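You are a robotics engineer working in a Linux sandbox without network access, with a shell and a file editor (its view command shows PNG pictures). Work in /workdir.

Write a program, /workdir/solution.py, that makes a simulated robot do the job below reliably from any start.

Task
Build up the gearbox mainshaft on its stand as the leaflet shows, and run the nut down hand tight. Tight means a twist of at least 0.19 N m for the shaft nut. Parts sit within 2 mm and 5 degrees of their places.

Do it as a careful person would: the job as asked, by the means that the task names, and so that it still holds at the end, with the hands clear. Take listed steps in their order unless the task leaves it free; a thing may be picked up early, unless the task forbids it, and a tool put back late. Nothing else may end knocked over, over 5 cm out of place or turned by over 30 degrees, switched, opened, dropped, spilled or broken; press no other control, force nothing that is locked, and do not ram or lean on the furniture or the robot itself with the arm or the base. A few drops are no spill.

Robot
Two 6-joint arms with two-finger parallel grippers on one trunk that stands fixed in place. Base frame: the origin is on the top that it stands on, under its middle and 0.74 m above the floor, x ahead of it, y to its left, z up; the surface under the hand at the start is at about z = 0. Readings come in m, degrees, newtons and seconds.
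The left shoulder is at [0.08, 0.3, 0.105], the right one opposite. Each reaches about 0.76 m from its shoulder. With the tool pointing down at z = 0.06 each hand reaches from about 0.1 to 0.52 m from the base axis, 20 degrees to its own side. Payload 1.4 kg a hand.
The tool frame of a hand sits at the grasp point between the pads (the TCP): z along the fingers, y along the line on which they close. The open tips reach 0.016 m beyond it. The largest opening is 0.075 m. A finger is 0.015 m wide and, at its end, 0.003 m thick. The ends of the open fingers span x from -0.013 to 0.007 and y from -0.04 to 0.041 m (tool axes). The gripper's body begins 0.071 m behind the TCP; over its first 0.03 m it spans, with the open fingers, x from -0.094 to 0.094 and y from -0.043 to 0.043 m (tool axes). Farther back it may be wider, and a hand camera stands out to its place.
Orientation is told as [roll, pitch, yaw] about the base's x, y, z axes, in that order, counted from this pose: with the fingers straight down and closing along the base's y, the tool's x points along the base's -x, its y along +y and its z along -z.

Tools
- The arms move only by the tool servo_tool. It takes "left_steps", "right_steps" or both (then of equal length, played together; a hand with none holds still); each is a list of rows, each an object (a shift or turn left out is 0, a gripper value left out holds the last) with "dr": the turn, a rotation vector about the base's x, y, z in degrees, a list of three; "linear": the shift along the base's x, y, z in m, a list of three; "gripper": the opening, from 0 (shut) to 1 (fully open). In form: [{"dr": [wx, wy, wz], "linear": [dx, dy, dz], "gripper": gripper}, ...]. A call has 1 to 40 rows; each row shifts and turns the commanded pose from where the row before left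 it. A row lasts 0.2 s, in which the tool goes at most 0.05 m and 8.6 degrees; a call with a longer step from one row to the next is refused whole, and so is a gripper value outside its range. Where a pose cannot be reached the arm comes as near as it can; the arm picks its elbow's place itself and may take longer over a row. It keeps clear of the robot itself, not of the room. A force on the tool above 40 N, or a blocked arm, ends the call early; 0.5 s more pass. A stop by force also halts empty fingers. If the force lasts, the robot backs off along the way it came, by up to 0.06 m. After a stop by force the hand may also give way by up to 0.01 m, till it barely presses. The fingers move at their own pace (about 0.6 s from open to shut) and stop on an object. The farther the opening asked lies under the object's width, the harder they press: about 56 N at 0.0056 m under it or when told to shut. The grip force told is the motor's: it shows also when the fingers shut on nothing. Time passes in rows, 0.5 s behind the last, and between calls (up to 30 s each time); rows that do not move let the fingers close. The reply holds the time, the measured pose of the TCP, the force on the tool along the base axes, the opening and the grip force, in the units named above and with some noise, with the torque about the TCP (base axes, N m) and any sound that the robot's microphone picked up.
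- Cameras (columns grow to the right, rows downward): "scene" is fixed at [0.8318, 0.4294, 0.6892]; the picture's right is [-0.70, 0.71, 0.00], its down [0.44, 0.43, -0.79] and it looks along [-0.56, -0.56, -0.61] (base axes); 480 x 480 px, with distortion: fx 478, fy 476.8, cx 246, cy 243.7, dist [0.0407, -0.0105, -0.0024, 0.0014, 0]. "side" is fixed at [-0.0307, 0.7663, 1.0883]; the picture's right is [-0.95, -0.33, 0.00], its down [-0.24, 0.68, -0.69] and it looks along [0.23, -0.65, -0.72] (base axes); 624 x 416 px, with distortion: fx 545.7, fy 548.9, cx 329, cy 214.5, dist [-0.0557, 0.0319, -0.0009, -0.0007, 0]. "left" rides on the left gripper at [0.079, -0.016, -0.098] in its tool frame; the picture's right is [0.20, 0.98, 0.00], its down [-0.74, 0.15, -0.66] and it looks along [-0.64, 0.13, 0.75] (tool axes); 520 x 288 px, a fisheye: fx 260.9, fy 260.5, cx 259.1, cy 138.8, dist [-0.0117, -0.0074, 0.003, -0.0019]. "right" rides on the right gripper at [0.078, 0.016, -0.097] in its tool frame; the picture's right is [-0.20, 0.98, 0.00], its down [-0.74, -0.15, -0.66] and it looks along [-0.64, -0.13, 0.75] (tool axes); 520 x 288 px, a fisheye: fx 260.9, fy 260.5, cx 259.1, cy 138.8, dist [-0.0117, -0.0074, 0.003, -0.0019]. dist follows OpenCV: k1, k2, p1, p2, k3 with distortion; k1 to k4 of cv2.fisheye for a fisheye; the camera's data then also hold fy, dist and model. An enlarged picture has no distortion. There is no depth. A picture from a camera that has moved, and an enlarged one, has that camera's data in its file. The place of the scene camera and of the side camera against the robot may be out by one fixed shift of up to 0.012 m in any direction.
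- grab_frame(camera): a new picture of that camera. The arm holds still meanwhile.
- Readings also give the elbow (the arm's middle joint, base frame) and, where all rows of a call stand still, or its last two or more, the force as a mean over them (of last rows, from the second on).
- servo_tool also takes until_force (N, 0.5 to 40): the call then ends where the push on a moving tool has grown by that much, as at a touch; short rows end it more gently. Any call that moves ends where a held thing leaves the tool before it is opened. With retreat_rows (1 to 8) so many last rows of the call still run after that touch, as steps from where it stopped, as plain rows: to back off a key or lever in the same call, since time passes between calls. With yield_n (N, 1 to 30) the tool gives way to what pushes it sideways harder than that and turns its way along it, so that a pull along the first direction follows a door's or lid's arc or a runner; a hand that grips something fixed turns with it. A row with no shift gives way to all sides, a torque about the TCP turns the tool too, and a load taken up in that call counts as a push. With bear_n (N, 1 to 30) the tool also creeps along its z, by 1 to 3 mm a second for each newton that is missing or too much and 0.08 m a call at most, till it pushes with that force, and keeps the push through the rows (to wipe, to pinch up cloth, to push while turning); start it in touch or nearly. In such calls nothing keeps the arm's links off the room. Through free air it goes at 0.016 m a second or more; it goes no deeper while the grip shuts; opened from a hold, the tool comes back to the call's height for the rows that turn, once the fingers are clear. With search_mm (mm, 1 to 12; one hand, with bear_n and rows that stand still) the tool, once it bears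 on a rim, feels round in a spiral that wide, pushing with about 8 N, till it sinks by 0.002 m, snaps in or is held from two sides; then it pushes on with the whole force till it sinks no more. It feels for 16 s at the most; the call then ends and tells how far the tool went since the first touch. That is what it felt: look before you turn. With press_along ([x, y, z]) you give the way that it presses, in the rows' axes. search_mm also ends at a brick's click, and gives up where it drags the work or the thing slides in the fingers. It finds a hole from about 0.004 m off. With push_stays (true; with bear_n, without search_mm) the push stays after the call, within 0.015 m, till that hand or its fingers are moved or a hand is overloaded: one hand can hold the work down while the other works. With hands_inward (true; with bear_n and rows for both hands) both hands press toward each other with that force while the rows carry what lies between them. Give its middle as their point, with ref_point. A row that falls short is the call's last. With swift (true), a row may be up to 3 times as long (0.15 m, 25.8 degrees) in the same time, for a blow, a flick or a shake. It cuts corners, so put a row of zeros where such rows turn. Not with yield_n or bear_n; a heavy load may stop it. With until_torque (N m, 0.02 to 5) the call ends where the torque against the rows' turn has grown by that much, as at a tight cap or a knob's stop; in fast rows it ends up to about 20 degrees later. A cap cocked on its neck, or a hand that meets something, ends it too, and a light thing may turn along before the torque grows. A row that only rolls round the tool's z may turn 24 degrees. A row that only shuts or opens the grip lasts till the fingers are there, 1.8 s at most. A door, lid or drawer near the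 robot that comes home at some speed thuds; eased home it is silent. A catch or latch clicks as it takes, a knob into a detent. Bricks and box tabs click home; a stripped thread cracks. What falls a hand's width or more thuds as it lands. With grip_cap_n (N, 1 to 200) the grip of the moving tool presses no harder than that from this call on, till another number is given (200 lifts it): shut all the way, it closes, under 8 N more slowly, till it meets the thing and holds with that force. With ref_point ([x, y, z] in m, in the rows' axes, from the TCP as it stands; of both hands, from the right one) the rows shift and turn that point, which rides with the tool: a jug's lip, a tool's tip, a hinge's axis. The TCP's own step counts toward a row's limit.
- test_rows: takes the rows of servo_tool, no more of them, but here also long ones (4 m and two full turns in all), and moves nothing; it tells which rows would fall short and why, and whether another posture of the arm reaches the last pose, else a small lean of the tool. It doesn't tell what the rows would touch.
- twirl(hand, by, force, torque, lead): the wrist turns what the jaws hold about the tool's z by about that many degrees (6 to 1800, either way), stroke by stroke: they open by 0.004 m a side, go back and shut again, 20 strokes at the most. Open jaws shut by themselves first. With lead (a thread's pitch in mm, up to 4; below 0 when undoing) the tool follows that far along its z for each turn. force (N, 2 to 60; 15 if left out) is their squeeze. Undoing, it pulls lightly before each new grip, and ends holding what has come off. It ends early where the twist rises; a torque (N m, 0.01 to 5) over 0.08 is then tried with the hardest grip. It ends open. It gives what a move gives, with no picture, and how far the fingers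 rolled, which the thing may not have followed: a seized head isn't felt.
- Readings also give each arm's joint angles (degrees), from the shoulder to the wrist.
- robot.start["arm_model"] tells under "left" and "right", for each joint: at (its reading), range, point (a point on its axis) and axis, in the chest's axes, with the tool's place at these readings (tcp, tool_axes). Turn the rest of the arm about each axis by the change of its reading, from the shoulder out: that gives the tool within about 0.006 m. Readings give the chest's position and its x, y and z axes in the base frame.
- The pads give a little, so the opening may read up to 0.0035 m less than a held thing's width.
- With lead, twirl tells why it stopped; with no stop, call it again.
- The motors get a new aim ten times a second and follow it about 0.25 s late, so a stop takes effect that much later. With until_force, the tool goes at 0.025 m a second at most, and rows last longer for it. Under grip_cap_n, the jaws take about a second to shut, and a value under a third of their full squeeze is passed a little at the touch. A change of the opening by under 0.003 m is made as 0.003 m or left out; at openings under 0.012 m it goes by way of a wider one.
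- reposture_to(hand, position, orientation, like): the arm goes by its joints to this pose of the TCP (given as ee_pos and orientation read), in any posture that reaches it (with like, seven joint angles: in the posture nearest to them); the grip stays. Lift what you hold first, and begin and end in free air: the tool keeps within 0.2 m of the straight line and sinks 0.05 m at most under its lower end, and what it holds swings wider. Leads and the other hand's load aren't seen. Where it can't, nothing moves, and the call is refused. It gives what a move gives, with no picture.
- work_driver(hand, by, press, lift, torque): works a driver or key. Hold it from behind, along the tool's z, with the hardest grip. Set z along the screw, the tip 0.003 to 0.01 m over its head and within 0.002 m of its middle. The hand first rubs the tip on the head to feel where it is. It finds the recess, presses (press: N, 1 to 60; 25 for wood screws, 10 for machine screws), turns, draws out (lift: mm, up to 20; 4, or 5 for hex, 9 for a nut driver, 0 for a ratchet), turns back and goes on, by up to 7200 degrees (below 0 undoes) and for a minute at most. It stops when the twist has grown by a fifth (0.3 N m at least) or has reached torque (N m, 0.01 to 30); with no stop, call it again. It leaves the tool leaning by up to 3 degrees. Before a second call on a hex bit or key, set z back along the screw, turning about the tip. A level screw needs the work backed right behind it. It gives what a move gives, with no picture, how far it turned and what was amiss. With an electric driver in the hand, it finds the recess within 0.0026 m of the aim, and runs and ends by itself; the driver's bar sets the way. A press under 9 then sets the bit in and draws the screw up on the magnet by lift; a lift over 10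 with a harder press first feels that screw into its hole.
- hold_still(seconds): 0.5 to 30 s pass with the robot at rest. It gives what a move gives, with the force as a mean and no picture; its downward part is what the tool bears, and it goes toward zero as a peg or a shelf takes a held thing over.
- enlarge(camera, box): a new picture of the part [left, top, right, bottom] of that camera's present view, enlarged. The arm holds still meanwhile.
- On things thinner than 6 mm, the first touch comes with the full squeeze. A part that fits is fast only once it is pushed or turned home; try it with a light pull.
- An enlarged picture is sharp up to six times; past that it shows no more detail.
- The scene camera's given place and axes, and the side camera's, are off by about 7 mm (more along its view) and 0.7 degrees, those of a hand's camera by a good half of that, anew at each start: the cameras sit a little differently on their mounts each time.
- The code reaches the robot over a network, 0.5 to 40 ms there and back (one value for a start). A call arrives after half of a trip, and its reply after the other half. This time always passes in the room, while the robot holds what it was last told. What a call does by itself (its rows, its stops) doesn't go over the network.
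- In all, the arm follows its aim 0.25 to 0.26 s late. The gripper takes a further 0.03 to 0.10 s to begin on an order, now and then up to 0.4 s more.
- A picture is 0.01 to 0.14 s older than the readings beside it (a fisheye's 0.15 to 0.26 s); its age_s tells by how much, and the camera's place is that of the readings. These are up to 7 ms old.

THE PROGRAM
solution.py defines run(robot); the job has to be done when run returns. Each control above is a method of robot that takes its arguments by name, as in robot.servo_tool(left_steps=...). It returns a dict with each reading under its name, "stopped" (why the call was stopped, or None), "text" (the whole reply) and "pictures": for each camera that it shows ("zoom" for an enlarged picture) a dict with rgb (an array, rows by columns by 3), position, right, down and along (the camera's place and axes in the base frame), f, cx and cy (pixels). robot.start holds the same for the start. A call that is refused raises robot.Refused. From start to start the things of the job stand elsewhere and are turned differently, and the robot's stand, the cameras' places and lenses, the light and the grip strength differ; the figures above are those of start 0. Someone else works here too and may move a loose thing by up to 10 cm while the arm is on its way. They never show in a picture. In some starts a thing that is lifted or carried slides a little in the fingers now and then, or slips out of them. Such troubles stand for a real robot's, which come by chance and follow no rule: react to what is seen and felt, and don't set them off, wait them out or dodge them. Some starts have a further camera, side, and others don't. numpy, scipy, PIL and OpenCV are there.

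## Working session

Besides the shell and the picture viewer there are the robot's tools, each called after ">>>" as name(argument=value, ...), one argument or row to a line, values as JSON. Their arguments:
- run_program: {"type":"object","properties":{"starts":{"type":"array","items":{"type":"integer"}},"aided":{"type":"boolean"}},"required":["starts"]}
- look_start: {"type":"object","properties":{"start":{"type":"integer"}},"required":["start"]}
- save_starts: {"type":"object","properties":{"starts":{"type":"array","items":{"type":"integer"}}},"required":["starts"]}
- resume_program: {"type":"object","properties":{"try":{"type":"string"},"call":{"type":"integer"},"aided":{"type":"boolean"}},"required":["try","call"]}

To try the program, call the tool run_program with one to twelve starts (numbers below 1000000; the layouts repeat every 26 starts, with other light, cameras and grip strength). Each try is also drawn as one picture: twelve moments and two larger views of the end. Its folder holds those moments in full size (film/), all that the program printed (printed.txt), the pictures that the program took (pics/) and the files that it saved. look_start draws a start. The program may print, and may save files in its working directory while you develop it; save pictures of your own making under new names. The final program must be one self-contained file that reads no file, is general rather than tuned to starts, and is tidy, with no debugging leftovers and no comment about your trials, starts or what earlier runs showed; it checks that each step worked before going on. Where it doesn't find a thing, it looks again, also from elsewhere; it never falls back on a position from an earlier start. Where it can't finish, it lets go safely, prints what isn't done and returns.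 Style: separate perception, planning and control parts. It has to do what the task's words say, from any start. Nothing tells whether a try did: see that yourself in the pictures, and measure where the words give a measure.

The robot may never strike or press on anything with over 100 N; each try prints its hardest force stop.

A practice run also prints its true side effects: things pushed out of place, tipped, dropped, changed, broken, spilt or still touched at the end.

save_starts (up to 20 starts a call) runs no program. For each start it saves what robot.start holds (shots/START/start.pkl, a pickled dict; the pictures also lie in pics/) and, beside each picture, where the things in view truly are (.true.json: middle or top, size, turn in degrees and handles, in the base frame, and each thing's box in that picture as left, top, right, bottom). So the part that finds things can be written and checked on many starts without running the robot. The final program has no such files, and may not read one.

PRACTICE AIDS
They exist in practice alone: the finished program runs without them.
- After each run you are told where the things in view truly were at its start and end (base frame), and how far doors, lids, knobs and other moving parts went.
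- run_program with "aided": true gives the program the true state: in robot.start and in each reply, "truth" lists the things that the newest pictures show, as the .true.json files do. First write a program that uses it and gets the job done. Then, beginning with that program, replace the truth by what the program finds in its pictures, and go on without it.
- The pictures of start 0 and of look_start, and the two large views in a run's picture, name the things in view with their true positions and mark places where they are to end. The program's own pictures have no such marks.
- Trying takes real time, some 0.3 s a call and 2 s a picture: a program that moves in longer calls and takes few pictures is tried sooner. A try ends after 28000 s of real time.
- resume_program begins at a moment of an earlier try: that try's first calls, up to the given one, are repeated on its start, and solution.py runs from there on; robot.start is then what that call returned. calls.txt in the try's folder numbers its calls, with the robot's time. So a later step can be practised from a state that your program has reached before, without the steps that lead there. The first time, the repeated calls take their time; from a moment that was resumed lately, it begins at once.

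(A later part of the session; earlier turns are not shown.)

```bash
cd /workdir && cat src/j_arm.py src/k_job.py
```

```text
# ======================================================================================
# Control: the arms
# ======================================================================================
class Rig:
    """The robot and its newest readings."""

    def __init__(self, robot):
        self.robot, self.reading = robot, robot.start

    def call(self, control, **arguments):
        try:
            reply = getattr(self.robot, control)(**arguments)
        except self.robot.Refused as refusal:
            raise Trouble(f"{control} was refused: {refusal}") from None
        if "left_ee_pos" in reply:
            self.reading = reply
        return reply


def cheapest_step(scaled, error, sense):
    """The joint step that best removes a scaled error, moving few joints and reversing fewer."""
    best, weight = (np.inf, np.zeros(6)), np.linalg.norm(scaled, axis=0)
    for chosen in itertools.product((False, True), repeat=6):
        chosen, step = np.array(chosen), np.zeros(6)
        if chosen.any():
            A = scaled[:, chosen]
            step[chosen] = np.linalg.solve(A.T @ A + np.diag(0.01 * weight[chosen] ** 2), A.T @ error)
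            jitter = np.where(np.sign(step) == sense, 0.07, 0.14) * weight * Arm.PLAY * chosen
            best = min(best, (((error - scaled @ step) ** 2).sum() + (jitter ** 2).sum(), step), key=lambda pair: pair[0])
    return best[1]


class Arm:
    """One arm, moved in its joints with the lead that their friction and sag ask for."""
    PLAY = np.array([0.42, 0.95, 1.08, 1.28, 1.18, 0.9]) * DEG
    STIFFNESS = np.array([80, 80, 80, 10, 10, 10.0])
    SAG = np.array([0.0, 0.0, -0.35, 0.1, 0.0, 0.0]) * DEG

    def __init__(self, rig, hand, calibration):
        self.rig, self.hand, self.calibration = rig, hand, calibration
        self.command = self.read_pose
        self.joints = inverse(hand, self.command)
        self.play, self.sag, self.sense = self.PLAY.copy(), self.SAG.copy(), np.zeros(6)

    def read(self, name):
        return self.rig.reading[f"{self.hand}_{name}"]

    @property
    def read_pose(self):
        return Pose(self.read("ee_pos"), Rotation.from_euler("xyz", self.read("orientation"), degrees=True).as_matrix() @ FINGERS_DOWN)

    @property
    def pose(self):
        """Where the tool is believed truly to be."""
        return self.calibration.tool(self.hand, self.joints)

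    @property
    def aim(self):
        return inverse(self.hand, self.command)

    @property
    def width(self):
        return self.read("width")

    def twist_about(self, point):
        """The torque on the tool about the upright line through a point of the tool."""
        return self.read("wrist_torque")[2] - np.cross(self.pose.R @ point, self.read("contact_force"))[2]

    def servo(self, rows, **options):
        reply = self.rig.call("servo_tool", **{f"{self.hand}_steps": rows}, **options)
        motors = inverse(self.hand, self.read_pose)
        self.joints = np.clip(self.joints, motors - Calibration.BACKLASH, motors + Calibration.BACKLASH)
        return reply["stopped"] or ("out of reach" if "out of reach" in reply["text"] else None)

    def grip(self, opening, **options):
        self.servo([{"gripper": float(np.clip(opening / FULL_OPENING, 0, 1))}, {"linear": [0, 0, 0]}], **options)

    def rows(self, aims, pace):
        """Rows through these joint aims, and the commanded pose after each."""
        rows, poses, last = [], [self.command], self.aim
        for aim in aims:
            tools = link_frames(self.hand, between(last, aim))[0][:, 6]
            length = np.linalg.norm(np.diff(tools, axis=0), axis=1).max() * (len(tools) - 1)
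            turning = np.linalg.norm(tool_jacobian(self.hand, (last + aim) / 2)[3:] @ (aim - last))
            count = int(max(length / 0.04, turning / (6.5 * DEG), np.abs(aim - last).max() / (7 * DEG)) / pace) + 1
            for k in range(1, count + 1):
                poses.append(forward(self.hand, last + (aim - last) * k / count))
                step = poses[-1].minus(poses[-2])
                rows.append({"linear": step[:3].tolist(), "dr": (step[3:] / DEG).tolist()})
            last = aim
        return rows, poses[1:]

    def run(self, aims, pace=1.0, rest=0, check=False, **options):
        """Play joint aims; returns why the robot stopped, if it did."""
        aims = np.clip(aims, JOINT_RANGE[:, 0] + 0.3 * DEG, JOINT_RANGE[:, 1] - 0.3 * DEG)
        rows, poses = self.rows(aims, pace)
        rows, poses = rows + [{"linear": [0, 0, 0]}] * rest, poses + poses[-1:] * rest
        before = self.joints
        for first in range(0, len(rows), 40):
            some = rows[first:first + 40]
            if check and "fall short" in self.rig.call("test_rows", **{f"{self.hand}_steps": some})["text"]:
                raise Trouble(f"the {self.hand} arm cannot go that way")
            stop = self.servo(some, **options)
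            self.command = self.read_pose if stop else poses[first + len(some) - 1]
            if stop:
                return stop
        moved = self.joints - before
        self.sense = np.where(abs(moved) > 0.15 * DEG, np.sign(moved), self.sense)
        return None

    def learn_friction(self, moving, rate):
        """Update sag and play from how far the joints that just moved trail their aims."""
        miss = np.where(moving, self.aim - self.joints - self.sag - self.play * self.sense, 0)
        self.sag += rate * miss
        self.play = np.clip(self.play + 0.07 * miss * self.sense, 0.5 * self.PLAY, 1.8 * self.PLAY)

    def travel(self, way, pace=1.0):
        """Through free air along joint waypoints."""
        last = way[-1] - ([self.joints] + way)[-2]
        far = abs(last) > 2.5 * DEG
        stop = self.run(way[:-1] + [way[-1] + self.sag + np.where(far, 0.8, 0.5) * self.play * np.sign(last)], pace, rest=1, check=True)
        if stop:
            raise Trouble(f"the {self.hand} arm was stopped on its way ({stop})")
        self.sense = np.where(far, np.sign(last), self.sense)
        self.joints = np.where(far, inverse(self.hand, self.read_pose) - Calibration.BACKLASH * self.sense, self.joints)
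        self.learn_friction(far, 0.4)

    def glide(self, poses, free=False, check=True, push=None, **options):
        """Along closely spaced true poses, one a row, the first being where the tool should be now; push is a point of the
        tool and a force to be kept up there. Returns why it stopped, if it did."""
        path = [self.calibration.joints(self.hand, pose) for pose in poses]
        if min(map(joint_room, path)) < -2 * DEG:
            raise Trouble(f"the {self.hand} arm cannot reach so far")
        path = np.array(path)
        steps = np.diff(path, axis=0)
        drive = np.tanh(steps / (0.1 * np.abs(steps).max(1, keepdims=True) + 1e-9))
        aims = path + self.sag + self.play * np.vstack([0.8 * drive[0], drive])
        if push:
            aims += [self.lead(joints, *push) for joints in path]
        stop = self.run(aims, rest=1, check=check, **options)
        moving = (abs(drive[-1]) > 0.9) & (abs(path[-1] - path[0]) > DEG)
        if free and stop:
            raise Trouble(f"the {self.hand} hand was stopped ({stop})")
        if free:
            self.sense = np.where(moving, np.sign(drive[-1]), self.sense)
            self.learn_friction(moving, 0.4)
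        return stop

    def line(self, goal, step=6 * MM, start=None, **options):
        """Straight to a true pose."""
        start = start or self.pose
        change = goal.minus(start)
        count = int(max(np.linalg.norm(change[:3]), np.linalg.norm(change[3:]) * 0.1) / step) + 1
        return self.glide([start.moved(change * k / count) for k in range(count + 1)], **options)

    def lead(self, joints, point, force, torque=(0, 0, 0)):
        """How far the joints' aims must lie beyond them for this force at a point of the tool, and this torque."""
        lever = forward(self.hand, joints).R @ point
        return tool_jacobian(self.hand, joints).T @ np.r_[force, torque + np.cross(lever, force)] / self.STIFFNESS

    def bear(self, pose, point, force, torque=(0, 0, 0), way=None, pace=0.5):
        """Push from a true pose at which the tool is held up; way is the step that the tool would make if it were free."""
        joints = self.calibration.joints(self.hand, pose)
        if joint_room(joints) < -2 * DEG:
            raise Trouble(f"the {self.hand} arm cannot reach so far")
        step = np.zeros(6) if way is None else np.linalg.solve(tool_jacobian(self.hand, joints), way)
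        drive = np.tanh(step / (0.25 * np.abs(step).max() + 1e-9))
        return self.run([joints + self.sag + step + self.play * drive + self.lead(joints, point, force, torque)], pace, rest=2, check=True)

    def settle(self, pose, point=(0, 0, 0), across=0.6 * MM, along=1.2 * MM, angle=0.6 * DEG, rounds=10):
        """Creep through free air until a point of the tool is this near to where it is at the true pose, and its axes within the angle."""
        goal = self.calibration.joints(self.hand, pose)
        if joint_room(goal) < -2 * DEG:
            raise Trouble(f"the {self.hand} arm cannot reach so far")
        jacobian = tool_jacobian(self.hand, goal)
        jacobian[:3] += np.cross(jacobian[3:].T, pose.R @ point).T
        scaled = jacobian / np.array([across, across, along, angle, angle, angle])[:, None]
        stuck = np.zeros(6)
        for k in range(rounds + 1):
            now = self.joints
            error = scaled @ (goal - now)
            good = max(np.linalg.norm(error[:3]), np.linalg.norm(error[3:])) < 1 + 0.15 * max(0, k - 4)
            if good or k == rounds:
                return good
            step = cheapest_step(scaled, error, self.sense)
            sense = np.sign(step)
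            onward = self.aim + 0.85 * step + sense * stuck
            back = now + self.sag + 0.8 * self.play * sense + 0.7 * step
            aim = np.where((sense == self.sense) | (sense * (back - onward) < 0), onward, back)
            stop = self.run([np.where(sense == 0, self.aim, aim)])
            if stop:
                raise Trouble(f"the {self.hand} hand was stopped ({stop})")
            self.sense = np.where(sense == 0, self.sense, sense)
            moved = (self.joints - now) * sense
            stuck = np.where((sense != 0) & (moved < 0.3 * abs(step)), 0.1 * self.PLAY, 0)
            self.learn_friction((sense != 0) & (moved > 0.15 * DEG), 0.25)
# ======================================================================================
# Control: moving about and looking round
# ======================================================================================
class Worker:
    """The robot with all that it knows; part is the part in a hand, and hold its pose in the tool's axes."""

    def __init__(self, robot):
        self.rig, self.calibration = Rig(robot), Calibration()
        self.arms = {hand: Arm(self.rig, hand, self.calibration) for hand in HANDS}
        self.eyes = Eyes(self.rig, self.arms, self.calibration)
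        self.bench = Bench(self.calibration)
        self.planner = Planner(self.bench, self.arms)
        self.part = self.hold = None
        self.hand = HANDS[0]

    @property
    def arm(self):
        """The arm at work."""
        return self.arms[self.hand]

    def go(self, hand, pose, pace=1.0):
        load = load_balls(self.part.kind, self.hold) if self.part and hand == self.hand else ()
        self.arms[hand].travel(self.planner.way(hand, pose, load), pace)

    def park(self, hand):
        if np.linalg.norm(self.arms[hand].pose.p - self.planner.parking[hand].p) > 0.03:
            self.go(hand, self.planner.parking[hand])

    def take_turn(self, hand):
        self.park(other_hand(hand))
        self.hand = hand

    def visit(self, hand, pose):
        """Take an empty hand to a pose; tells whether it got there."""
        try:
            self.take_turn(hand)
            self.go(hand, pose)
        except Trouble:
            return False
        return True


class Scout(Worker):
    """Finds the stand, the leaflet and the parts."""

    def draw_back(self, hand):
        arm = self.arms[hand]
        if arm.width < FULL_OPENING - 3 * MM:
            arm.grip(FULL_OPENING)
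        self.eyes.find_mount(hand)
        arm.line(Pose(arm.pose.p + (-0.02, 0, 0.07), attitude(0, 18 * DEG)), 0.012, free=True)
        arm.line(self.planner.parking[hand], 0.015, free=True)

    def find_stand(self, views):
        """Look for the stand with each hand, which also tells how its camera leans; the pictures are added to the views."""
        for hand in HANDS:
            for lookout in [(40,), (20,), (60,), (0,), (80,), (30, 0.26, 0.21, 20), (55, 0.26, 0.21, 20)]:
                if self.visit(hand, raised_pose(hand, *lookout)):
                    views.append(self.eyes.picture(hand))
                    if self.eyes.find_stand(hand, views[-1], self.bench.stand_found):
                        self.bench.stand_found = True
                        break
        if not self.bench.stand_found:
            raise Trouble("the stand is not to be seen")
        self.bench.unseen = 0.045

    def study_stand(self, hand):
        """Measure the stand from three sides, to learn the arm's errors and how the shaft's splines lie."""
        for swerve in np.array([0, 35, -35]) * DEG:
            pose = self.planner.viewpoint(hand, self.bench.stand(UP * 0.07), swerve, (0.24, 0.28, 0.33))
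            if pose and self.visit(hand, pose):
                view = self.eyes.close_up(hand, stand_outline(self.bench.stand), 16)
                stand, match = self.eyes.stand(view, STAND)
                if match > GOOD_MATCH:
                    turned, lead = best_phase(view, SHAFT_SPLINES, stand, (0, np.pi / 2))
                    self.bench.spline_votes += lead * np.cos(2 * (turned.yaw - stand.yaw))

    def look_over(self, sightings, reach=0.6):
        """Add the round things that the working hand's camera shows, and that are not known yet, to the sightings."""
        blockers = self.bench.blockers()
        for place in round_spots(self.eyes.picture(self.hand), blockers, reach):
            earlier = [other for other in sightings if np.linalg.norm(other.place - place) < 0.035]
            if self.bench.explains(place) or any(other.clear for other in earlier):
                continue
            view = self.eyes.close_up(self.hand, outline(Pose(place), 0.04, -0.025, 0.015), 4)
            sighting = identify(view, place, {kind: self.bench.rest(kind, place) for kind in KINDS}, blockers)
            if all(sighting.lead > other.lead for other in earlier):
                sightings[:] = [other for other in sightings if other not in earlier] + [sighting]
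        return assign(sightings, self.bench.unfitted())

    def note(self, found):
        """Take over where parts were sighted; a part that has a place keeps it unless it was clearly seen elsewhere."""
        changed = [kind for kind, sighting in found.items()
                   if self.bench.parts[kind].pose is None or (sighting.clear and sighting.kind is kind)]
        for kind in changed:
            self.bench.parts[kind].lies_at(found[kind].poses[kind], 5 * MM)
        return changed

    def search(self, kinds, around=None):
        """Look over the bench, first round this place, till these parts are found; tells whether they were."""
        need = np.ones(len(BENCH_CELLS)) if around is None else np.exp(-np.linalg.norm(BENCH_CELLS - around, axis=1) / 0.08) + 0.003
        lookouts, blockers, sightings, found = self.planner.lookouts(), self.bench.blockers(), [], {}
        covers = np.array([oversight(self.eyes.preview(hand, pose), BENCH_CELLS, blockers) for hand, pose in lookouts])
        for look in range(min(26, len(lookouts))):
            missing = any(kind not in found for kind in kinds)
            unclear = [found[kind].place for kind in kinds if kind in found and not found[kind].clear and look < 18]
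            if not missing and not unclear:
                break
            wanted = need * missing / need.sum()
            for place in unclear:
                wanted[np.linalg.norm(BENCH_CELLS - place, axis=1).argmin()] += 0.05
            effort = [1 + 2 * np.linalg.norm(pose.p - self.arms[hand].pose.p) for hand, pose in lookouts]
            k = (covers @ wanted / effort).argmax()
            if self.visit(*lookouts[k]):
                need, found = need * (1 - covers[k]), self.look_over(sightings)
            covers[k] = 0
        self.note(found)
        return all(kind in found for kind in kinds)

    def find_again(self, part):
        """Look for a part that is not where it was; if need be, for all loose parts anew."""
        if not self.search([part.kind], part.last_place):
            for other in self.bench.loose():
                other.lose()
            self.bench.unseen = 0.045
            self.search(self.bench.unfitted())
            self.bench.unseen = 0
        if part.pose is None:
            raise Hopeless(f"the {part.kind.name} is not to be seen")

    def get_ready(self):
        views = []
        for hand in HANDS:
            self.draw_back(hand)
            views.append(self.eyes.picture(hand))
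        self.find_stand(views)
        for hand in HANDS:
            self.study_stand(hand)
        leaflet, share = find_leaflet(views)
        if share > 0.35:
            self.bench.leaflet = leaflet
            self.planner.choose_parking()
        self.search(KINDS)
        on_board = [self.bench.parts[kind].pose for kind in (WASHER, LOWER_RING, UPPER_RING)]
        if all(on_board):
            self.bench.board = board_pose(*(pose.p for pose in on_board))
        self.bench.unseen = 0
```

```bash
cd /workdir && cat src/l_carry.py src/m_fit.py
```

```text
# ======================================================================================
# Control: taking parts and setting them down
# ======================================================================================
class Carrier(Scout):
    """Picks parts up, watches them in the hand, and hands them over by way of the bench."""

    def see_part(self, part):
        """The picture of a loose part, and its pose as seen from where the camera is believed to be."""
        view = self.eyes.close_up(self.hand, outline(part.pose, part.kind.shape.radius + 2 * part.doubt, 0, part.kind.height))
        pose, match = self.eyes.loose_part(view, part.kind, part.pose, part.doubt)
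        if match <= GOOD_MATCH:
            part.lose()
            raise Trouble(f"the {part.kind.name} is not where it was")
        part.lies_at(Pose((*pose.p[:2], part.pose.p[2]), turn(UP * pose.yaw)), 1.5 * MM)
        return view, pose

    def held_outline(self):
        return outline(self.arm.pose @ self.hold, self.part.kind.shape.radius + 2 * MM, -3 * MM, self.part.kind.height + 2 * MM)

    def see_held(self, view, blockers=()):
        """Measure how the part sits in the fingers; it may have slid."""
        kind = self.part.kind
        if not self.grips(kind):
            raise Trouble(f"the {kind.name} has left the fingers")
        hold, match = self.eyes.held_part(view, self.hand, kind, self.hold, blockers)
        if match <= 0.8 * GOOD_MATCH:
            raise Trouble(f"the {kind.name} is not seen in the hand")
        pitch = 2 * np.pi / max(kind.shape.symmetry, 1)
        self.hold = hold.spun(np.round((hold.inv @ self.hold).yaw / pitch) * pitch)

    def grips(self, kind):
        return kind.width - 6.5 * MM < self.arm.width < kind.width + 2.5 * MM

    def close_on(self, part, pose):
        """Shut the fingers on the part, which is at this pose."""
        hold = self.arm.pose.inv @ pose
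        hold.p[1] = 0
        self.arm.grip(0)
        if not self.grips(part.kind):
            raise Trouble(f"the fingers did not close on the {part.kind.name}")
        self.part, self.hold = part, hold
        part.lose()

    def pick(self, part, grasp):
        self.take_turn(grasp.hand)
        arm, kind = self.arm, part.kind
        arm.grip(grasp_opening(kind))
        tool = grasp_pose(kind, part.pose.p, grasp.facing, grasp.lean)
        self.go(arm.hand, tool.shifted(-tool.axis * 0.06))
        if self.note(self.look_over([], 0.3)):
            raise Changed("a part has been moved")
        view, first = self.see_part(part)
        if kind is HUB:
            first = best_phase(view, HUB_BORE, first, np.array([0, 20, 40]) * DEG)[0]
        facing = grasp.facing + (wrap(first.yaw + NUT_FLATS - grasp.facing, 60 * DEG) if kind is NUT else 0)
        tool = grasp_pose(kind, first.p, facing, grasp.lean)
        clear = -tool.axis * (kind.height - tip_height(kind, first.p) + 4 * MM) / np.cos(grasp.lean)
        arm.line(tool.shifted(clear + UP * 3 * MM), free=True)
        _, pose = self.see_part(part)
        tool = grasp_pose(kind, pose.p, facing, grasp.lean)
        arm.settle(tool.shifted(clear), across=1.2 * MM, along=2 * MM, angle=DEG)
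        arm.line(tool.shifted(UP * 1.5 * MM), 4 * MM, free=True)
        arm.settle(tool, (0, 0, PAD_MIDDLE), 0.9 * MM, 0.7 * MM, 0.7 * DEG)
        if kind is HUB:
            pose = pose.spun(np.round((pose.inv @ first).yaw / (20 * DEG)) * 20 * DEG)
        self.close_on(part, pose)
        arm.line(arm.pose.shifted(UP * LIFT), free=True)
        self.see_held(self.eyes.close_up(arm.hand, self.held_outline()))

    def put_down(self, place, facing):
        arm, part = self.arm, self.part
        tool = on_shaft(Pose(R=attitude(facing, self.lean)), self.hold, Pose(place), 0)
        self.go(arm.hand, tool.shifted(UP * LIFT), 0.6)
        self.see_held(self.eyes.close_up(arm.hand, self.held_outline()))
        tool = on_shaft(tool, self.hold, Pose(place), 0)
        arm.line(tool.shifted(UP * 8 * MM), 4 * MM, free=True)
        arm.settle(tool.shifted(UP * 4 * MM), self.hold.p, 3 * MM, 2 * MM, 1.5 * DEG)
        arm.line(arm.pose.shifted(-UP * 7 * MM), 2 * MM)
        part.lies_at(Pose((*(arm.pose @ self.hold).p[:2], place[2])), 4 * MM)
        self.open_hand()
        arm.line(arm.pose.shifted(-arm.pose.axis * 0.05), free=True)
        self.see_part(part)

    @property
    def lean(self):
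        """How far the hand leans when the part in it is level."""
        return np.arctan2(-self.hold.axis[0], -self.hold.axis[2])

    def open_hand(self):
        self.arm.grip(grasp_opening(self.part.kind) if self.part else FULL_OPENING)
        self.part = self.hold = None

    def fetch(self, part):
        """Get the part into a hand that can fit it."""
        if part.pose is None:
            self.find_again(part)
        grasp, place, facing = self.planner.fetching(part)
        try:
            self.pick(part, grasp)
        except Trouble:
            part.failed.append(grasp)
            raise
        if place is not None:
            self.put_down(place, facing)
            self.fetch(part)
# ======================================================================================
# Control: fitting a part on the shaft
# ======================================================================================
ENTRIES = {WASHER: 99 * MM, LARGE_CAGE: 99 * MM, LARGE_GEAR: 83 * MM, LOWER_RING: 83 * MM, HUB: 99 * MM, SLEEVE: 99 * MM,
           UPPER_RING: 101.5 * MM, SMALL_GEAR: 125 * MM}
LET_GO = {LOWER_RING: 1.5 * MM, UPPER_RING: 2.5 * MM}
PUSH_FITS = (LARGE_CAGE, SMALL_CAGE, BEARING)
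SPLINE_PITCH = {HUB: 60 * DEG, SLEEVE: 20 * DEG}


class Fitter(Carrier):
    """Brings the held part down the shaft, and checks where it sits."""

    def sight(self, level):
        """Measure the held part and the shaft in one picture; level is the height of what the part meets next. Returns the stand's pose."""
        stand, stack = self.bench.stand, self.bench.stack
        view = self.eyes.close_up(self.hand, np.vstack([self.held_outline(), outline(stand, 0.02, level - 0.035, level)]))
        self.see_held(view, [(stack, stand)])
        stand, match = self.eyes.stand(view, stack, [(self.part.kind.shape, self.arm.pose @ self.hold)])
        if match <= GOOD_MATCH:
            raise Trouble("the shaft is not seen from the hand")
        return stand

    def height(self, stand):
        return stand.inv((self.arm.pose @ self.hold).p)[2]

    def mating_turn(self, stand):
        """The least turn about the shaft that puts the held part's splines into the gaps."""
        kind, yaw = self.part.kind, (stand.inv @ self.arm.pose @ self.hold).yaw
        if kind not in SPLINE_PITCH:
            return 0.0
        return wrap(30 * DEG * (self.bench.spline_votes > 0) + 10 * DEG * (kind is SLEEVE) - yaw, SPLINE_PITCH[kind])

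    def line_up(self, level, across):
        """Bring the held part onto the shaft's axis, just over this level."""
        arm = self.arm
        for _ in range(3):
            stand = self.sight(level)
            goal = on_shaft(arm.pose, self.hold, stand, level + 3 * MM, self.mating_turn(stand))
            change = goal.minus(arm.pose)
            if max(np.linalg.norm(change[:3]) / (6 * MM), np.linalg.norm(change[3:]) / (3 * DEG)) > 1:
                arm.line(goal.shifted(UP * MM), 4 * MM, free=True)
            arm.settle(goal, self.hold.p, across)
            if np.linalg.norm(change[:2]) < 6 * MM and np.linalg.norm(change[3:]) < 5 * DEG:
                break
        return stand

    def lower(self, stand, height):
        """Down the shaft's axis, till the part is at this height or is held up."""
        start, top = self.arm.pose, self.height(stand)
        levels = np.linspace(top, height, int(max(top - height, 0) / 0.014) + 2)
        for upper, under in zip(levels, levels[1:]):
            stop = self.arm.line(start.shifted(stand.axis * (under - top)), 2.5 * MM, start.shifted(stand.axis * (upper - top)))
            if stop or self.height(stand) > under + 4 * MM:
                break

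    def press(self, stand, force):
        """Push the held part down with a force that grows to this one, till it sinks no more."""
        tool, level, push = on_shaft(self.arm.pose, self.hold, stand, 0), self.height(stand), min(8.0, force)
        for _ in range(25):
            stop = self.arm.bear(tool.shifted(stand.axis * level), self.hold.p, -stand.axis * push, way=np.r_[-stand.axis * 3 * MM, 0, 0, 0])
            sunk, level = level - self.height(stand), self.height(stand)
            if stop or (push == force and sunk < MM):
                break
            push = min(push + 5 * (sunk < 3 * MM), force)
        for _ in range(1 + (force > 15)):
            self.arm.bear(tool.shifted(stand.axis * self.height(stand)), self.hold.p, np.zeros(3))

    def wriggle(self, stand):
        """Circle and turn a part that has caught, pushing lightly, till it sinks."""
        level, tool = self.height(stand), self.arm.pose
        reach = SPLINE_PITCH.get(self.part.kind, 8 * DEG) / 2 + 2 * DEG
        corners = np.array([0, 5 * DEG, -5 * DEG, reach, -reach, 0])
        spins = np.concatenate([np.arange(a, b, np.sign(b - a) * DEG) for a, b in zip(corners, corners[1:])])
        poses = [on_shaft(tool, self.hold, stand, level, spin).shifted(heading(0.7 * k) * min(0.5 + 0.08 * k, 2.5) * MM) for k, spin in enumerate(spins)]
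        for first in range(0, len(poses) - 1, 4):
            if self.arm.glide(poses[first:first + 5], push=(self.hold.p, -stand.axis * 5)) or self.height(stand) < level - 2.5 * MM:
                break
        self.arm.bear(on_shaft(self.arm.pose, self.hold, stand, self.height(stand)), self.hold.p, np.zeros(3))

    def sink(self, stand, height, force=0):
        """Bring the part down to this height, and push it there with this force; tells whether it got there."""
        for attempt in range(3):
            if attempt:
                stand = self.sight(self.height(stand))
                if self.height(stand) < height + 2 * MM:
                    return True
                self.wriggle(stand)
            self.lower(stand, height)
            if force:
                self.press(stand, force)
            if self.height(stand) < height + 3.5 * MM:
                return True
        return False

    def come_over_shaft(self, facing):
        """Carry the held part to just over the shaft's end; returns the stand's pose."""
        self.go(self.hand, on_shaft(Pose(R=attitude(facing, self.lean)), self.hold, self.bench.stand, SHAFT_TOP + 0.014), 0.6)
        return self.line_up(SHAFT_TOP, 1.2 * MM if self.part.kind in ENTRIES else 0.8 * MM)

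    def thread_on(self):
        kind = self.part.kind
        approach = self.planner.approach(self.hand, kind, self.lean)
        if approach is None:
            raise Trouble(f"the {kind.name} cannot be brought over the shaft")
        self.seat(self.come_over_shaft(approach.facing))

    def seat(self, stand):
        """From wherever the held part is on the shaft down to its seat, or as far as the hand can go."""
        kind = self.part.kind
        if kind in ENTRIES and self.height(stand) > ENTRIES[kind] - 3 * MM:
            if not self.sink(stand, ENTRIES[kind] + 6 * MM):
                raise Trouble(f"the {kind.name} does not go down the shaft")
            stand = self.line_up(ENTRIES[kind], 0.6 * MM)
        lowest = lowest_height(self.hold)
        if kind in LET_GO or lowest > kind.seat + 6 * MM:
            self.sink(stand, max(kind.seat + LET_GO.get(kind, 0), lowest))
        else:
            self.sink(stand, kind.seat + 0.5 * MM, 31 if kind in PUSH_FITS else 13)
        if kind is HUB:
            self.bench.spline_votes = -np.cos(18 * (stand.inv @ self.arm.pose @ self.hold).yaw)

    def let_go(self):
        """Leave the held part on the shaft."""
        self.part.level = self.height(self.bench.stand)
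        self.open_hand()
        self.back_off()

    def back_off(self):
        tool = self.arm.pose
        self.arm.line(tool.shifted(-tool.axis * 0.03 - unit(tool.axis * (1, 1, 0)) * 0.035), 8 * MM, free=True)

    def see_fitted(self, kind):
        """The stand's pose, a part's pose on it, and how well that matches."""
        stand, stack = self.bench.stand, self.bench.stack
        level = self.bench.parts[kind].level or kind.seat
        view = self.eyes.close_up(self.hand, outline(stand, 0.036, kind.seat - 0.03, max(level, kind.seat) + kind.height + 0.025))
        stand, _ = self.eyes.stand(view, stack, [(kind.shape, stand @ Pose(UP * z)) for z in (kind.seat, level)])
        return stand, *self.eyes.part_on_shaft(view, kind, stand, stack)

    def find_on_shaft(self, part, here=True):
        """The stand's pose and the part's pose on it, or None for the latter; looks from elsewhere unless it is plainly home."""
        kind, seen = part.kind, [self.see_fitted(part.kind)] if here else []
        for swerve in np.array([25, -25]) * DEG:
            if any(match > GOOD_MATCH and is_home(kind, pose) for _, pose, match in seen):
                break
            pose = self.planner.viewpoint(self.hand, self.bench.stand(UP * (kind.seat + 0.02)), swerve, (0.2, 0.24, 0.28))
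            if pose and self.visit(self.hand, pose):
                seen.append(self.see_fitted(kind))
        stand, pose, match = max(seen, key=lambda sight: sight[2] + 0.05 * is_home(kind, sight[1]), default=(self.bench.stand, None, 0))
        part.level = pose.p[2] if match > 0.8 * GOOD_MATCH else None
        return stand, pose if part.level else None

    def take_on_shaft(self, part, facing, lean):
        """Grip a part that sits on the shaft; returns the stand's pose."""
        arm, kind = self.arm, part.kind
        arm.grip(grasp_opening(kind))
        tool = grasp_pose(kind, self.bench.stand(UP * part.level), facing, lean)
        self.go(arm.hand, tool.shifted(-tool.axis * 0.03 - heading(facing) * 0.035))
        stand, pose, match = self.see_fitted(kind)
        if match <= 0.8 * GOOD_MATCH:
            raise Trouble(f"the {kind.name} is not seen on the shaft")
        tool = grasp_pose(kind, stand(UP * pose.p[2]), facing, lean)
        tool = tool.shifted(UP * max(0, lowest_height(tool.inv @ stand @ pose) - pose.p[2]))
        arm.line(tool.shifted(UP * MM), 4 * MM, free=True)
        arm.settle(tool, (0, 0, PAD_MIDDLE), 0.9 * MM, MM, DEG)
        self.close_on(part, stand @ pose)
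        return self.sight(pose.p[2])

    def fit(self, part):
        """Take a part from wherever it is to its seat."""
        if part.level:
            approach = self.planner.best_at_shaft(part.kind)
            self.take_turn(approach.hand)
            self.seat(self.take_on_shaft(part, approach.facing, approach.lean))
        else:
            if self.part is None:
                self.fetch(part)
            self.thread_on()
        self.let_go()
        _, pose = self.find_on_shaft(part)
        if pose is None or not is_home(part.kind, pose):
            raise Trouble(f"the {part.kind.name} is not seen on its seat")


def is_home(kind, pose):
    """Whether a part at this pose on the stand sits in its place."""
    return abs(pose.p[2] - kind.seat) < 1.4 * MM and pose.axis[2] > np.cos(3.5 * DEG)
```

```bash
cd /workdir && cat src/n_nut.py src/g_eyes.py src/e_calib.py
```

```text
# ======================================================================================
# Control: the nut, and the whole job
# ======================================================================================
TIGHT = 0.42
NUT_RUNNING = 0.08
ATTEMPTS = 7


class Builder(Fitter):
    """Fits the parts in their order, runs the nut down, and recovers from what goes wrong."""

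    def nut_pose(self, stand, height, facing, lean):
        return grasp_pose(NUT, stand(UP * height), facing, lean)

    def stroke(self, stand, height, last, lean):
        """Turn the held nut clockwise till the hand faces the last way; returns the twist (N m) that it met beyond running free."""
        arm, first = self.arm, facing_of(self.arm.pose)
        last = first + wrap(last - first)
        middle, twists = self.nut_pose(stand, 0, 0, lean).inv(stand.p), []
        step = 45 * DEG if height > NUT.seat + 1.6 * MM else 10 * DEG
        while first > last + DEG and max(twists, default=0) < TIGHT:
            goal = max(first - (5 * DEG if twists and twists[-1] > 0.12 else step), last)
            stop = arm.glide([self.nut_pose(stand, height, a, lean) for a in np.linspace(first, goal, int((first - goal) / (5 * DEG)) + 2)],
                             push=(middle, -UP * 3))
            twists.append(arm.twist_about(middle) - NUT_RUNNING)
            first = goal if not stop else last
        arm.bear(self.nut_pose(stand, height, facing_of(arm.pose), lean), middle, np.zeros(3))
        return max(twists, default=0)

    def run_nut_down(self, part):
        """Stroke by stroke, with a look at the nut after each, till it is tight on its seat."""
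        twist = 0.0
        if part.level:
            sweep = self.planner.best_at_shaft(NUT)
            self.take_turn(sweep.hand)
            self.arm.grip(grasp_opening(NUT))
            tool = self.nut_pose(self.bench.stand, part.level, sweep.first, sweep.lean)
            self.go(self.hand, tool.shifted(UP * 0.03))
        else:
            if self.part is None:
                self.fetch(part)
            sweep = self.planner.sweep(self.hand, self.lean)
            if sweep is None:
                raise Trouble("the nut cannot be turned from there")
            stand = self.come_over_shaft(sweep.first)
            self.lower(stand, SHAFT_TOP - 3 * MM)
            part.level = SHAFT_TOP
            twist = self.stroke(stand, SHAFT_TOP - MM, sweep.last, sweep.lean)
        arm, levels = self.arm, []
        while True:
            if self.part:
                self.open_hand()
                arm.glide([self.nut_pose(stand, part.level + MM, a, sweep.lean)
                           for a in np.linspace(facing_of(arm.pose), facing_of(arm.pose) + wrap(sweep.first - facing_of(arm.pose)), 22)], free=True)
            stand, pose, match = self.see_fitted(NUT)
            if match <= GOOD_MATCH:
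                raise Trouble("the nut is not seen on the shaft")
            part.level = pose.p[2]
            levels.append(part.level)
            if twist >= TIGHT and is_home(NUT, pose):
                return self.back_off()
            if len(levels) > 6 and levels[-1] > levels[-7] - 0.6 * MM or len(levels) > 70:
                raise Trouble("the nut does not run down")
            facing = sweep.first - ((sweep.first - (stand @ pose).yaw - NUT_FLATS + SWEEP_SPARE) % (60 * DEG) - SWEEP_SPARE)
            tool = self.nut_pose(stand, part.level, facing, sweep.lean)
            if np.linalg.norm(tool.minus(arm.pose) / ([5 * MM] * 3 + [5 * DEG] * 3)) > 1:
                arm.line(tool.shifted(UP * MM), free=True)
            arm.settle(tool, tool.inv(stand(UP * part.level)), 1.2 * MM, angle=DEG)
            self.close_on(part, stand @ pose)
            part.level = levels[-1]
            twist = self.stroke(stand, part.level, sweep.last, sweep.lean)

    def recover(self, part):
        """After a step that failed: let go where that is safe, draw back, and find out where the part is."""
        held = self.part is not None and self.grips(part.kind)
        place = self.bench.stand.inv((self.arm.pose @ self.hold).p) if self.part else self.bench.stand.inv(self.arm.pose.p)
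        at_shaft = np.hypot(*place[:2]) < 0.03
        if held and at_shaft and place[2] < SHAFT_TOP - 3 * MM:
            self.let_go()
        elif held:
            self.arm.line(self.arm.pose.shifted(UP * (0.02 if at_shaft else 0.005)), free=True)
            self.put_down(*self.planner.resting_place(self.hand, part, self.lean))
            return
        else:
            if self.part:
                part.last_place = self.arm.pose.p * (1, 1, 0)
            self.part = None
            self.open_hand()
            if at_shaft:
                self.back_off()
            elif self.arm.pose.p[2] < 0.06:
                self.arm.line(self.arm.pose.shifted(-self.arm.pose.axis * 0.05), free=True)
        if part.pose is None and (part.level or at_shaft):
            self.find_on_shaft(part, at_shaft)

    def mount(self, part):
        for _ in range(ATTEMPTS):
            try:
                self.run_nut_down(part) if part.kind is NUT else self.fit(part)
                return self.bench.fit(part)
            except Changed:
                continue
            except Trouble as trouble:
                print(f"{trouble}; trying again")
            try:
                self.recover(part)
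            except Trouble as trouble:
                print(f"{trouble} while recovering")
        raise Hopeless(f"the {part.kind.name} could not be fitted")

    def stand_down(self):
        """Let go of what is held, and take both hands clear."""
        for step in (lambda: self.part and self.recover(self.part), lambda: self.park(self.hand), lambda: self.park(other_hand(self.hand))):
            try:
                step()
            except Trouble as trouble:
                print(f"{trouble} while drawing back")

    def build(self):
        try:
            self.get_ready()
            for kind in self.bench.unfitted():
                self.mount(self.bench.parts[kind])
            print("The mainshaft is built up and its nut is tight.")
        except (Trouble, Hopeless) as trouble:
            print(f"Stopped: {trouble}. Not fitted: {', '.join(kind.name for kind in self.bench.unfitted())}.")
        finally:
            self.stand_down()


def run(robot):
    Builder(robot).build()
# ======================================================================================
# Perception: looking and measuring
# ======================================================================================
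def outline(pose, radius, low, high):
    """Points round an upright cylinder about a pose."""
    return pose([polar(radius, a, z) for a in np.arange(8) * np.pi / 4 for z in (low, high)])


def stand_outline(stand):
    return np.vstack([outline(stand, 0.085, 0, 0.01), stand([UP * SHAFT_TOP])])


class Eyes:
    """Takes pictures with the hands' cameras, measures things in them, and keeps the calibration up to date."""

    def __init__(self, rig, arms, calibration):
        self.rig, self.arms, self.calibration = rig, arms, calibration
        self.lenses = {hand: rig.call("grab_frame", camera=hand)["pictures"][hand] for hand in HANDS}
        self.mounts = {hand: camera_mount(hand) for hand in HANDS}
        self.held_matches = {}

    def preview(self, hand, tool):
        """What the camera would cover from this pose of the tool."""
        mount = self.mounts[hand]
        return View(self.lenses[hand], lambda: tool @ mount, [(finger_shape(FULL_OPENING), mount.inv)])

    def picture(self, hand, box=None):
        if box is None:
            picture = self.rig.call("grab_frame", camera=hand)["pictures"][hand]
        else:
            picture = self.rig.call("enlarge", camera=hand, box=[int(round(edge)) for edge in box])["pictures"]["zoom"]
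        joints, mount = self.arms[hand].joints, self.mounts[hand]
        return View(picture, lambda x=None: self.calibration.tool(hand, joints, x) @ mount, [(finger_shape(self.arms[hand].width), mount.inv)])

    def close_up(self, hand, points, border=8):
        """An enlarged picture of these points."""
        lens = self.preview(hand, self.arms[hand].pose)
        pixels = lens.project(points)
        low, high = (np.clip(corner, 0, lens.size) for corner in (pixels.min(0) - border, pixels.max(0) + border))
        half = np.clip((high - low).max() / 2, 36, lens.size.min() / 2)
        middle = np.clip((low + high) / 2, half, lens.size - half)
        return self.picture(hand, [*(middle - half), *(middle + half)])

    def find_mount(self, hand):
        """Tell from the fingers how the camera sits on the hand; returns how well they matched."""
        view = self.picture(hand, (130, 50, 390, 288))
        fit = locate(view, finger_shape(self.arms[hand].width), camera_mount(hand).inv, spread(np.array([3, 3, 4.5]), 0.3))
        if fit.score > 0.5:
            self.mounts[hand] = fit.pose.inv
        return fit.score

    def find_stand(self, hand, view, known):
        """Try the blue patches in a picture till one is the stand; known tells whether it has been found before."""
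        for place in blue_spots(view):
            close = self.close_up(hand, stand_outline(Pose(place)), 16)
            camera = close.camera()
            doubt = spread(12, 2.5)
            doubt[:3, :3] += np.outer(place - camera.p, place - camera.p) * 0.08 ** 2
            fit = locate(close, STAND, camera.inv @ Pose(place), turned_spread(doubt, camera.R.T), close.blockers, False)
            if fit.score > 1.3 * GOOD_MATCH and fit.count > 200:
                if not known:
                    self.calibration.guess_stand(camera @ fit.pose)
                fit.pose = fit.pose.spun(np.round((self.calibration.stand().yaw - (camera @ fit.pose).yaw) / (np.pi / 2)) * np.pi / 2)
                self.learn(close, fit, self.calibration.stand, np.zeros((6, 6)))
                return True
        return False

    def measure(self, view, shape, place, doubt, blockers=(), spin_known=False):
        """Fit a thing expected at place(state), give or take the doubt."""
        camera = view.camera()
        prior = camera.inv @ place(None)
        doubt = doubt + Calibration.NOISE + self.calibration.doubt(lambda x: (view.camera(x) @ prior).minus(place(x)))
        blockers = view.blockers + [(other, camera.inv @ pose) for other, pose in blockers]
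        return locate(view, shape, prior, turned_spread(doubt, camera.R.T), blockers, spin_known)

    def learn(self, view, fit, place, doubt):
        """Improve the calibration by a fit of a thing that is at place(state), give or take the doubt."""
        noise = turned_spread(np.linalg.inv(fit.information + np.linalg.inv(spread(100, 30))), view.camera().R)
        return self.calibration.update(lambda x: (view.camera(x) @ fit.pose).minus(place(x)), noise + Calibration.NOISE + doubt)

    def loose_part(self, view, kind, pose, doubt, blockers=()):
        """The pose of a part that lies flat near this pose, as seen from where the camera is believed to be, and the match."""
        fit = self.measure(view, kind.shape, lambda x: pose, spread(np.array([doubt / MM, doubt / MM, 0.3]), 0.15), blockers)
        if fit.score > GOOD_MATCH:
            seen = view.camera() @ fit.pose
            self.learn(view, fit, lambda x: Pose((*seen.p[:2], pose.p[2]), turn(UP * seen.yaw)), spread(np.array([100, 100, 0.3]), np.array([0.2, 0.2, 30])))
        return view.camera() @ fit.pose, fit.score

    def stand(self, view, stack, blockers=()):
        """The pose of the stand with what is on it, as seen from where the camera is believed to be, and the match."""
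        fit = self.measure(view, stack, self.calibration.stand, np.zeros((6, 6)), blockers, True)
        if fit.score < 1.5 * GOOD_MATCH:
            wider = self.measure(view, stack, self.calibration.stand, spread(4, 0.7), blockers, True)
            fit = wider if wider.score > fit.score + 0.03 else fit
        if fit.score <= GOOD_MATCH:
            return self.calibration.stand(), fit.score
        self.learn(view, fit, self.calibration.stand, np.zeros((6, 6)))
        return view.camera() @ fit.pose, fit.score

    def held_part(self, view, hand, kind, hold, blockers=()):
        """A part's pose in the tool's axes, and the match; it is expected at hold, and sought farther off if it does not match there."""
        mount, camera = self.mounts[hand], view.camera()
        blockers = view.blockers + [(other, camera.inv @ pose) for other, pose in blockers]

        def near(pose, shift, tilt):
            doubt = turned_spread(spread(np.array([shift, 0.7, shift]), np.array([1.0, tilt, 1.0])), mount.R.T)
            return locate(view, kind.shape, mount.inv @ pose, doubt, blockers, False)

        fit = near(hold, 2.5, 3)
        if fit.score < 0.85 * self.held_matches.get(kind, 0.6):
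            fit = max([fit] + [near(hold.moved(np.array([0, 0, 0, 0, a, 0]) * DEG), 5, 6) for a in (0, -10, 10, -20, 20)], key=lambda fit: fit.score)
        self.held_matches[kind] = fit.score
        return mount @ fit.pose, fit.score

    def part_on_shaft(self, view, kind, stand, stack):
        """A part's pose in the stand's axes, at whatever height it sits, and the match."""
        stand = view.camera().inv @ stand
        blockers, small = view.blockers + [(stack, stand)], view.reduced(view.size.max() / 420)
        poses = [stand @ Pose(UP * z) for z in np.arange(kind.seat - 3 * MM, SHAFT_TOP + 3 * MM, 1.2 * MM)]
        scores = np.array([edge_sum(small, kind.shape.smooth, pose, blockers, 1.6) for pose in poses])
        peaks = [k for k in np.argsort(-scores) if scores[k] == scores[max(k - 1, 0):k + 2].max()][:4]
        doubt = turned_spread(spread(np.array([0.7, 0.7, 1.5]), 1.5), stand.R)
        fit = max((locate(view, kind.shape, poses[k], doubt, blockers, False) for k in peaks), key=lambda fit: fit.score * fit.count / (fit.count + 60))
        pose = stand.inv @ fit.pose
        ray = pose(UP * kind.height / 2) - stand.inv.p
        return pose.shifted(-ray * np.clip(pose.p[:2] @ unit(ray[:2]), -3 * MM, 3 * MM) / np.linalg.norm(ray[:2])), fit.score


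def best_phase(view, shape, pose, angles, blockers=()):
    """Of the pose turned by each angle, the one at which these edges match best, and by how much it leads."""
    local = view.camera().inv
    blockers = view.blockers + [(other, local @ place) for other, place in blockers]
    scores = np.array([refine(view, shape, local @ pose.spun(a), local @ pose.spun(a), spread(0.15, 0.2), blockers, (3,)).score for a in angles])
    return pose.spun(angles[scores.argmax()]), np.diff(np.sort(scores))[-1]
# ======================================================================================
# Perception: where the hands and the stand truly are
# ======================================================================================
class Calibration:
    """A Kalman filter for the stand's place and for each arm's errors: its joints' offsets, a step of its base and one of its tool."""
    PARTS = {"left": slice(0, 18), "right": slice(18, 36), "stand": slice(36, 39)}
    BACKLASH = np.array([0.11, 0.07, 0.03, 0.04, 0.05, 0.07]) * DEG
    NOISE = spread(0.7, 0.2)

    def __init__(self):
        self.x = np.zeros(39)
        arm = np.r_[np.array([0.5, 0.6, 0.6, 3, 1.2, 3]) * DEG, np.array([15, 10, 8]) * MM, np.array([0.6, 1, 0.8]) * DEG,
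                    np.array([0.7, 0.7, 1.2]) * MM, np.full(3, 0.2 * DEG)]
        self.P = np.diag(np.r_[arm, arm, 1, 1, 1] ** 2)
        for hand in HANDS:
            self.x[self.PARTS[hand]][[1, 2, 10, 14]] = 0.4 * DEG, 0.3 * DEG, -0.9 * DEG, -1.0 * MM
            for azimuth, r, z in ((0, 0.33, 0.1), (0.9, 0.3, 0.06), (-0.4, 0.25, 0.06), (0.4, 0.42, 0.06)):
                azimuth *= MIRROR[hand][1]
                read = Pose(arm_base(hand) + heading(azimuth) * r + UP * z, attitude(azimuth, 0))
                joints = inverse(hand, read)
                self.update(lambda x: self.tool(hand, joints, x).minus(read)[:3], np.eye(3) * (8 * MM) ** 2)

    def tool(self, hand, joints, x=None):
        """The true tool pose at these read joint angles."""
        x = (self.x if x is None else x)[self.PARTS[hand]]
        base = Pose(arm_base(hand))
        return base.moved(x[6:12]) @ base.inv @ forward(hand, joints + x[:6]) @ Pose().moved(x[12:])

    def joints(self, hand, tool):
        """The joint angles to be read at this true tool pose, or None."""
        x, base = self.x[self.PARTS[hand]], Pose(arm_base(hand))
        joints = inverse(hand, base @ base.moved(x[6:12]).inv @ tool @ Pose().moved(x[12:]).inv)
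        return None if joints is None else joints - x[:6]

    def stand(self, x=None):
        x, y, yaw = (self.x if x is None else x)[self.PARTS["stand"]]
        return Pose((x, y, 0), turn(UP * yaw))

    def guess_stand(self, pose):
        part = self.PARTS["stand"]
        self.x[part] = *pose.p[:2], pose.yaw
        self.P[part], self.P[:, part] = 0, 0
        self.P[part, part] = np.diag([0.08, 0.08, 10 * DEG]) ** 2

    def linear(self, miss):
        """A function of the state, and its slopes."""
        here = miss(self.x)
        return here, np.array([miss(self.x + 1e-5 * e) - here for e in np.eye(len(self.x))]).T / 1e-5

    def doubt(self, miss):
        slopes = self.linear(miss)[1]
        return slopes @ self.P @ slopes.T

    def update(self, miss, noise):
        """Learn that miss(state) is zero but for the noise; what is far off counts for less."""
        here, slopes = self.linear(miss)
        known = slopes @ self.P @ slopes.T
        surprise = here @ np.linalg.solve(known + noise, here)
        gain = self.P @ slopes.T @ np.linalg.inv(known + noise * max(1, surprise / 12) ** 2)
        self.x = self.x - gain @ here
        self.P = self.P - gain @ slopes @ self.P
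        self.P = (self.P + self.P.T) / 2
        return surprise
```

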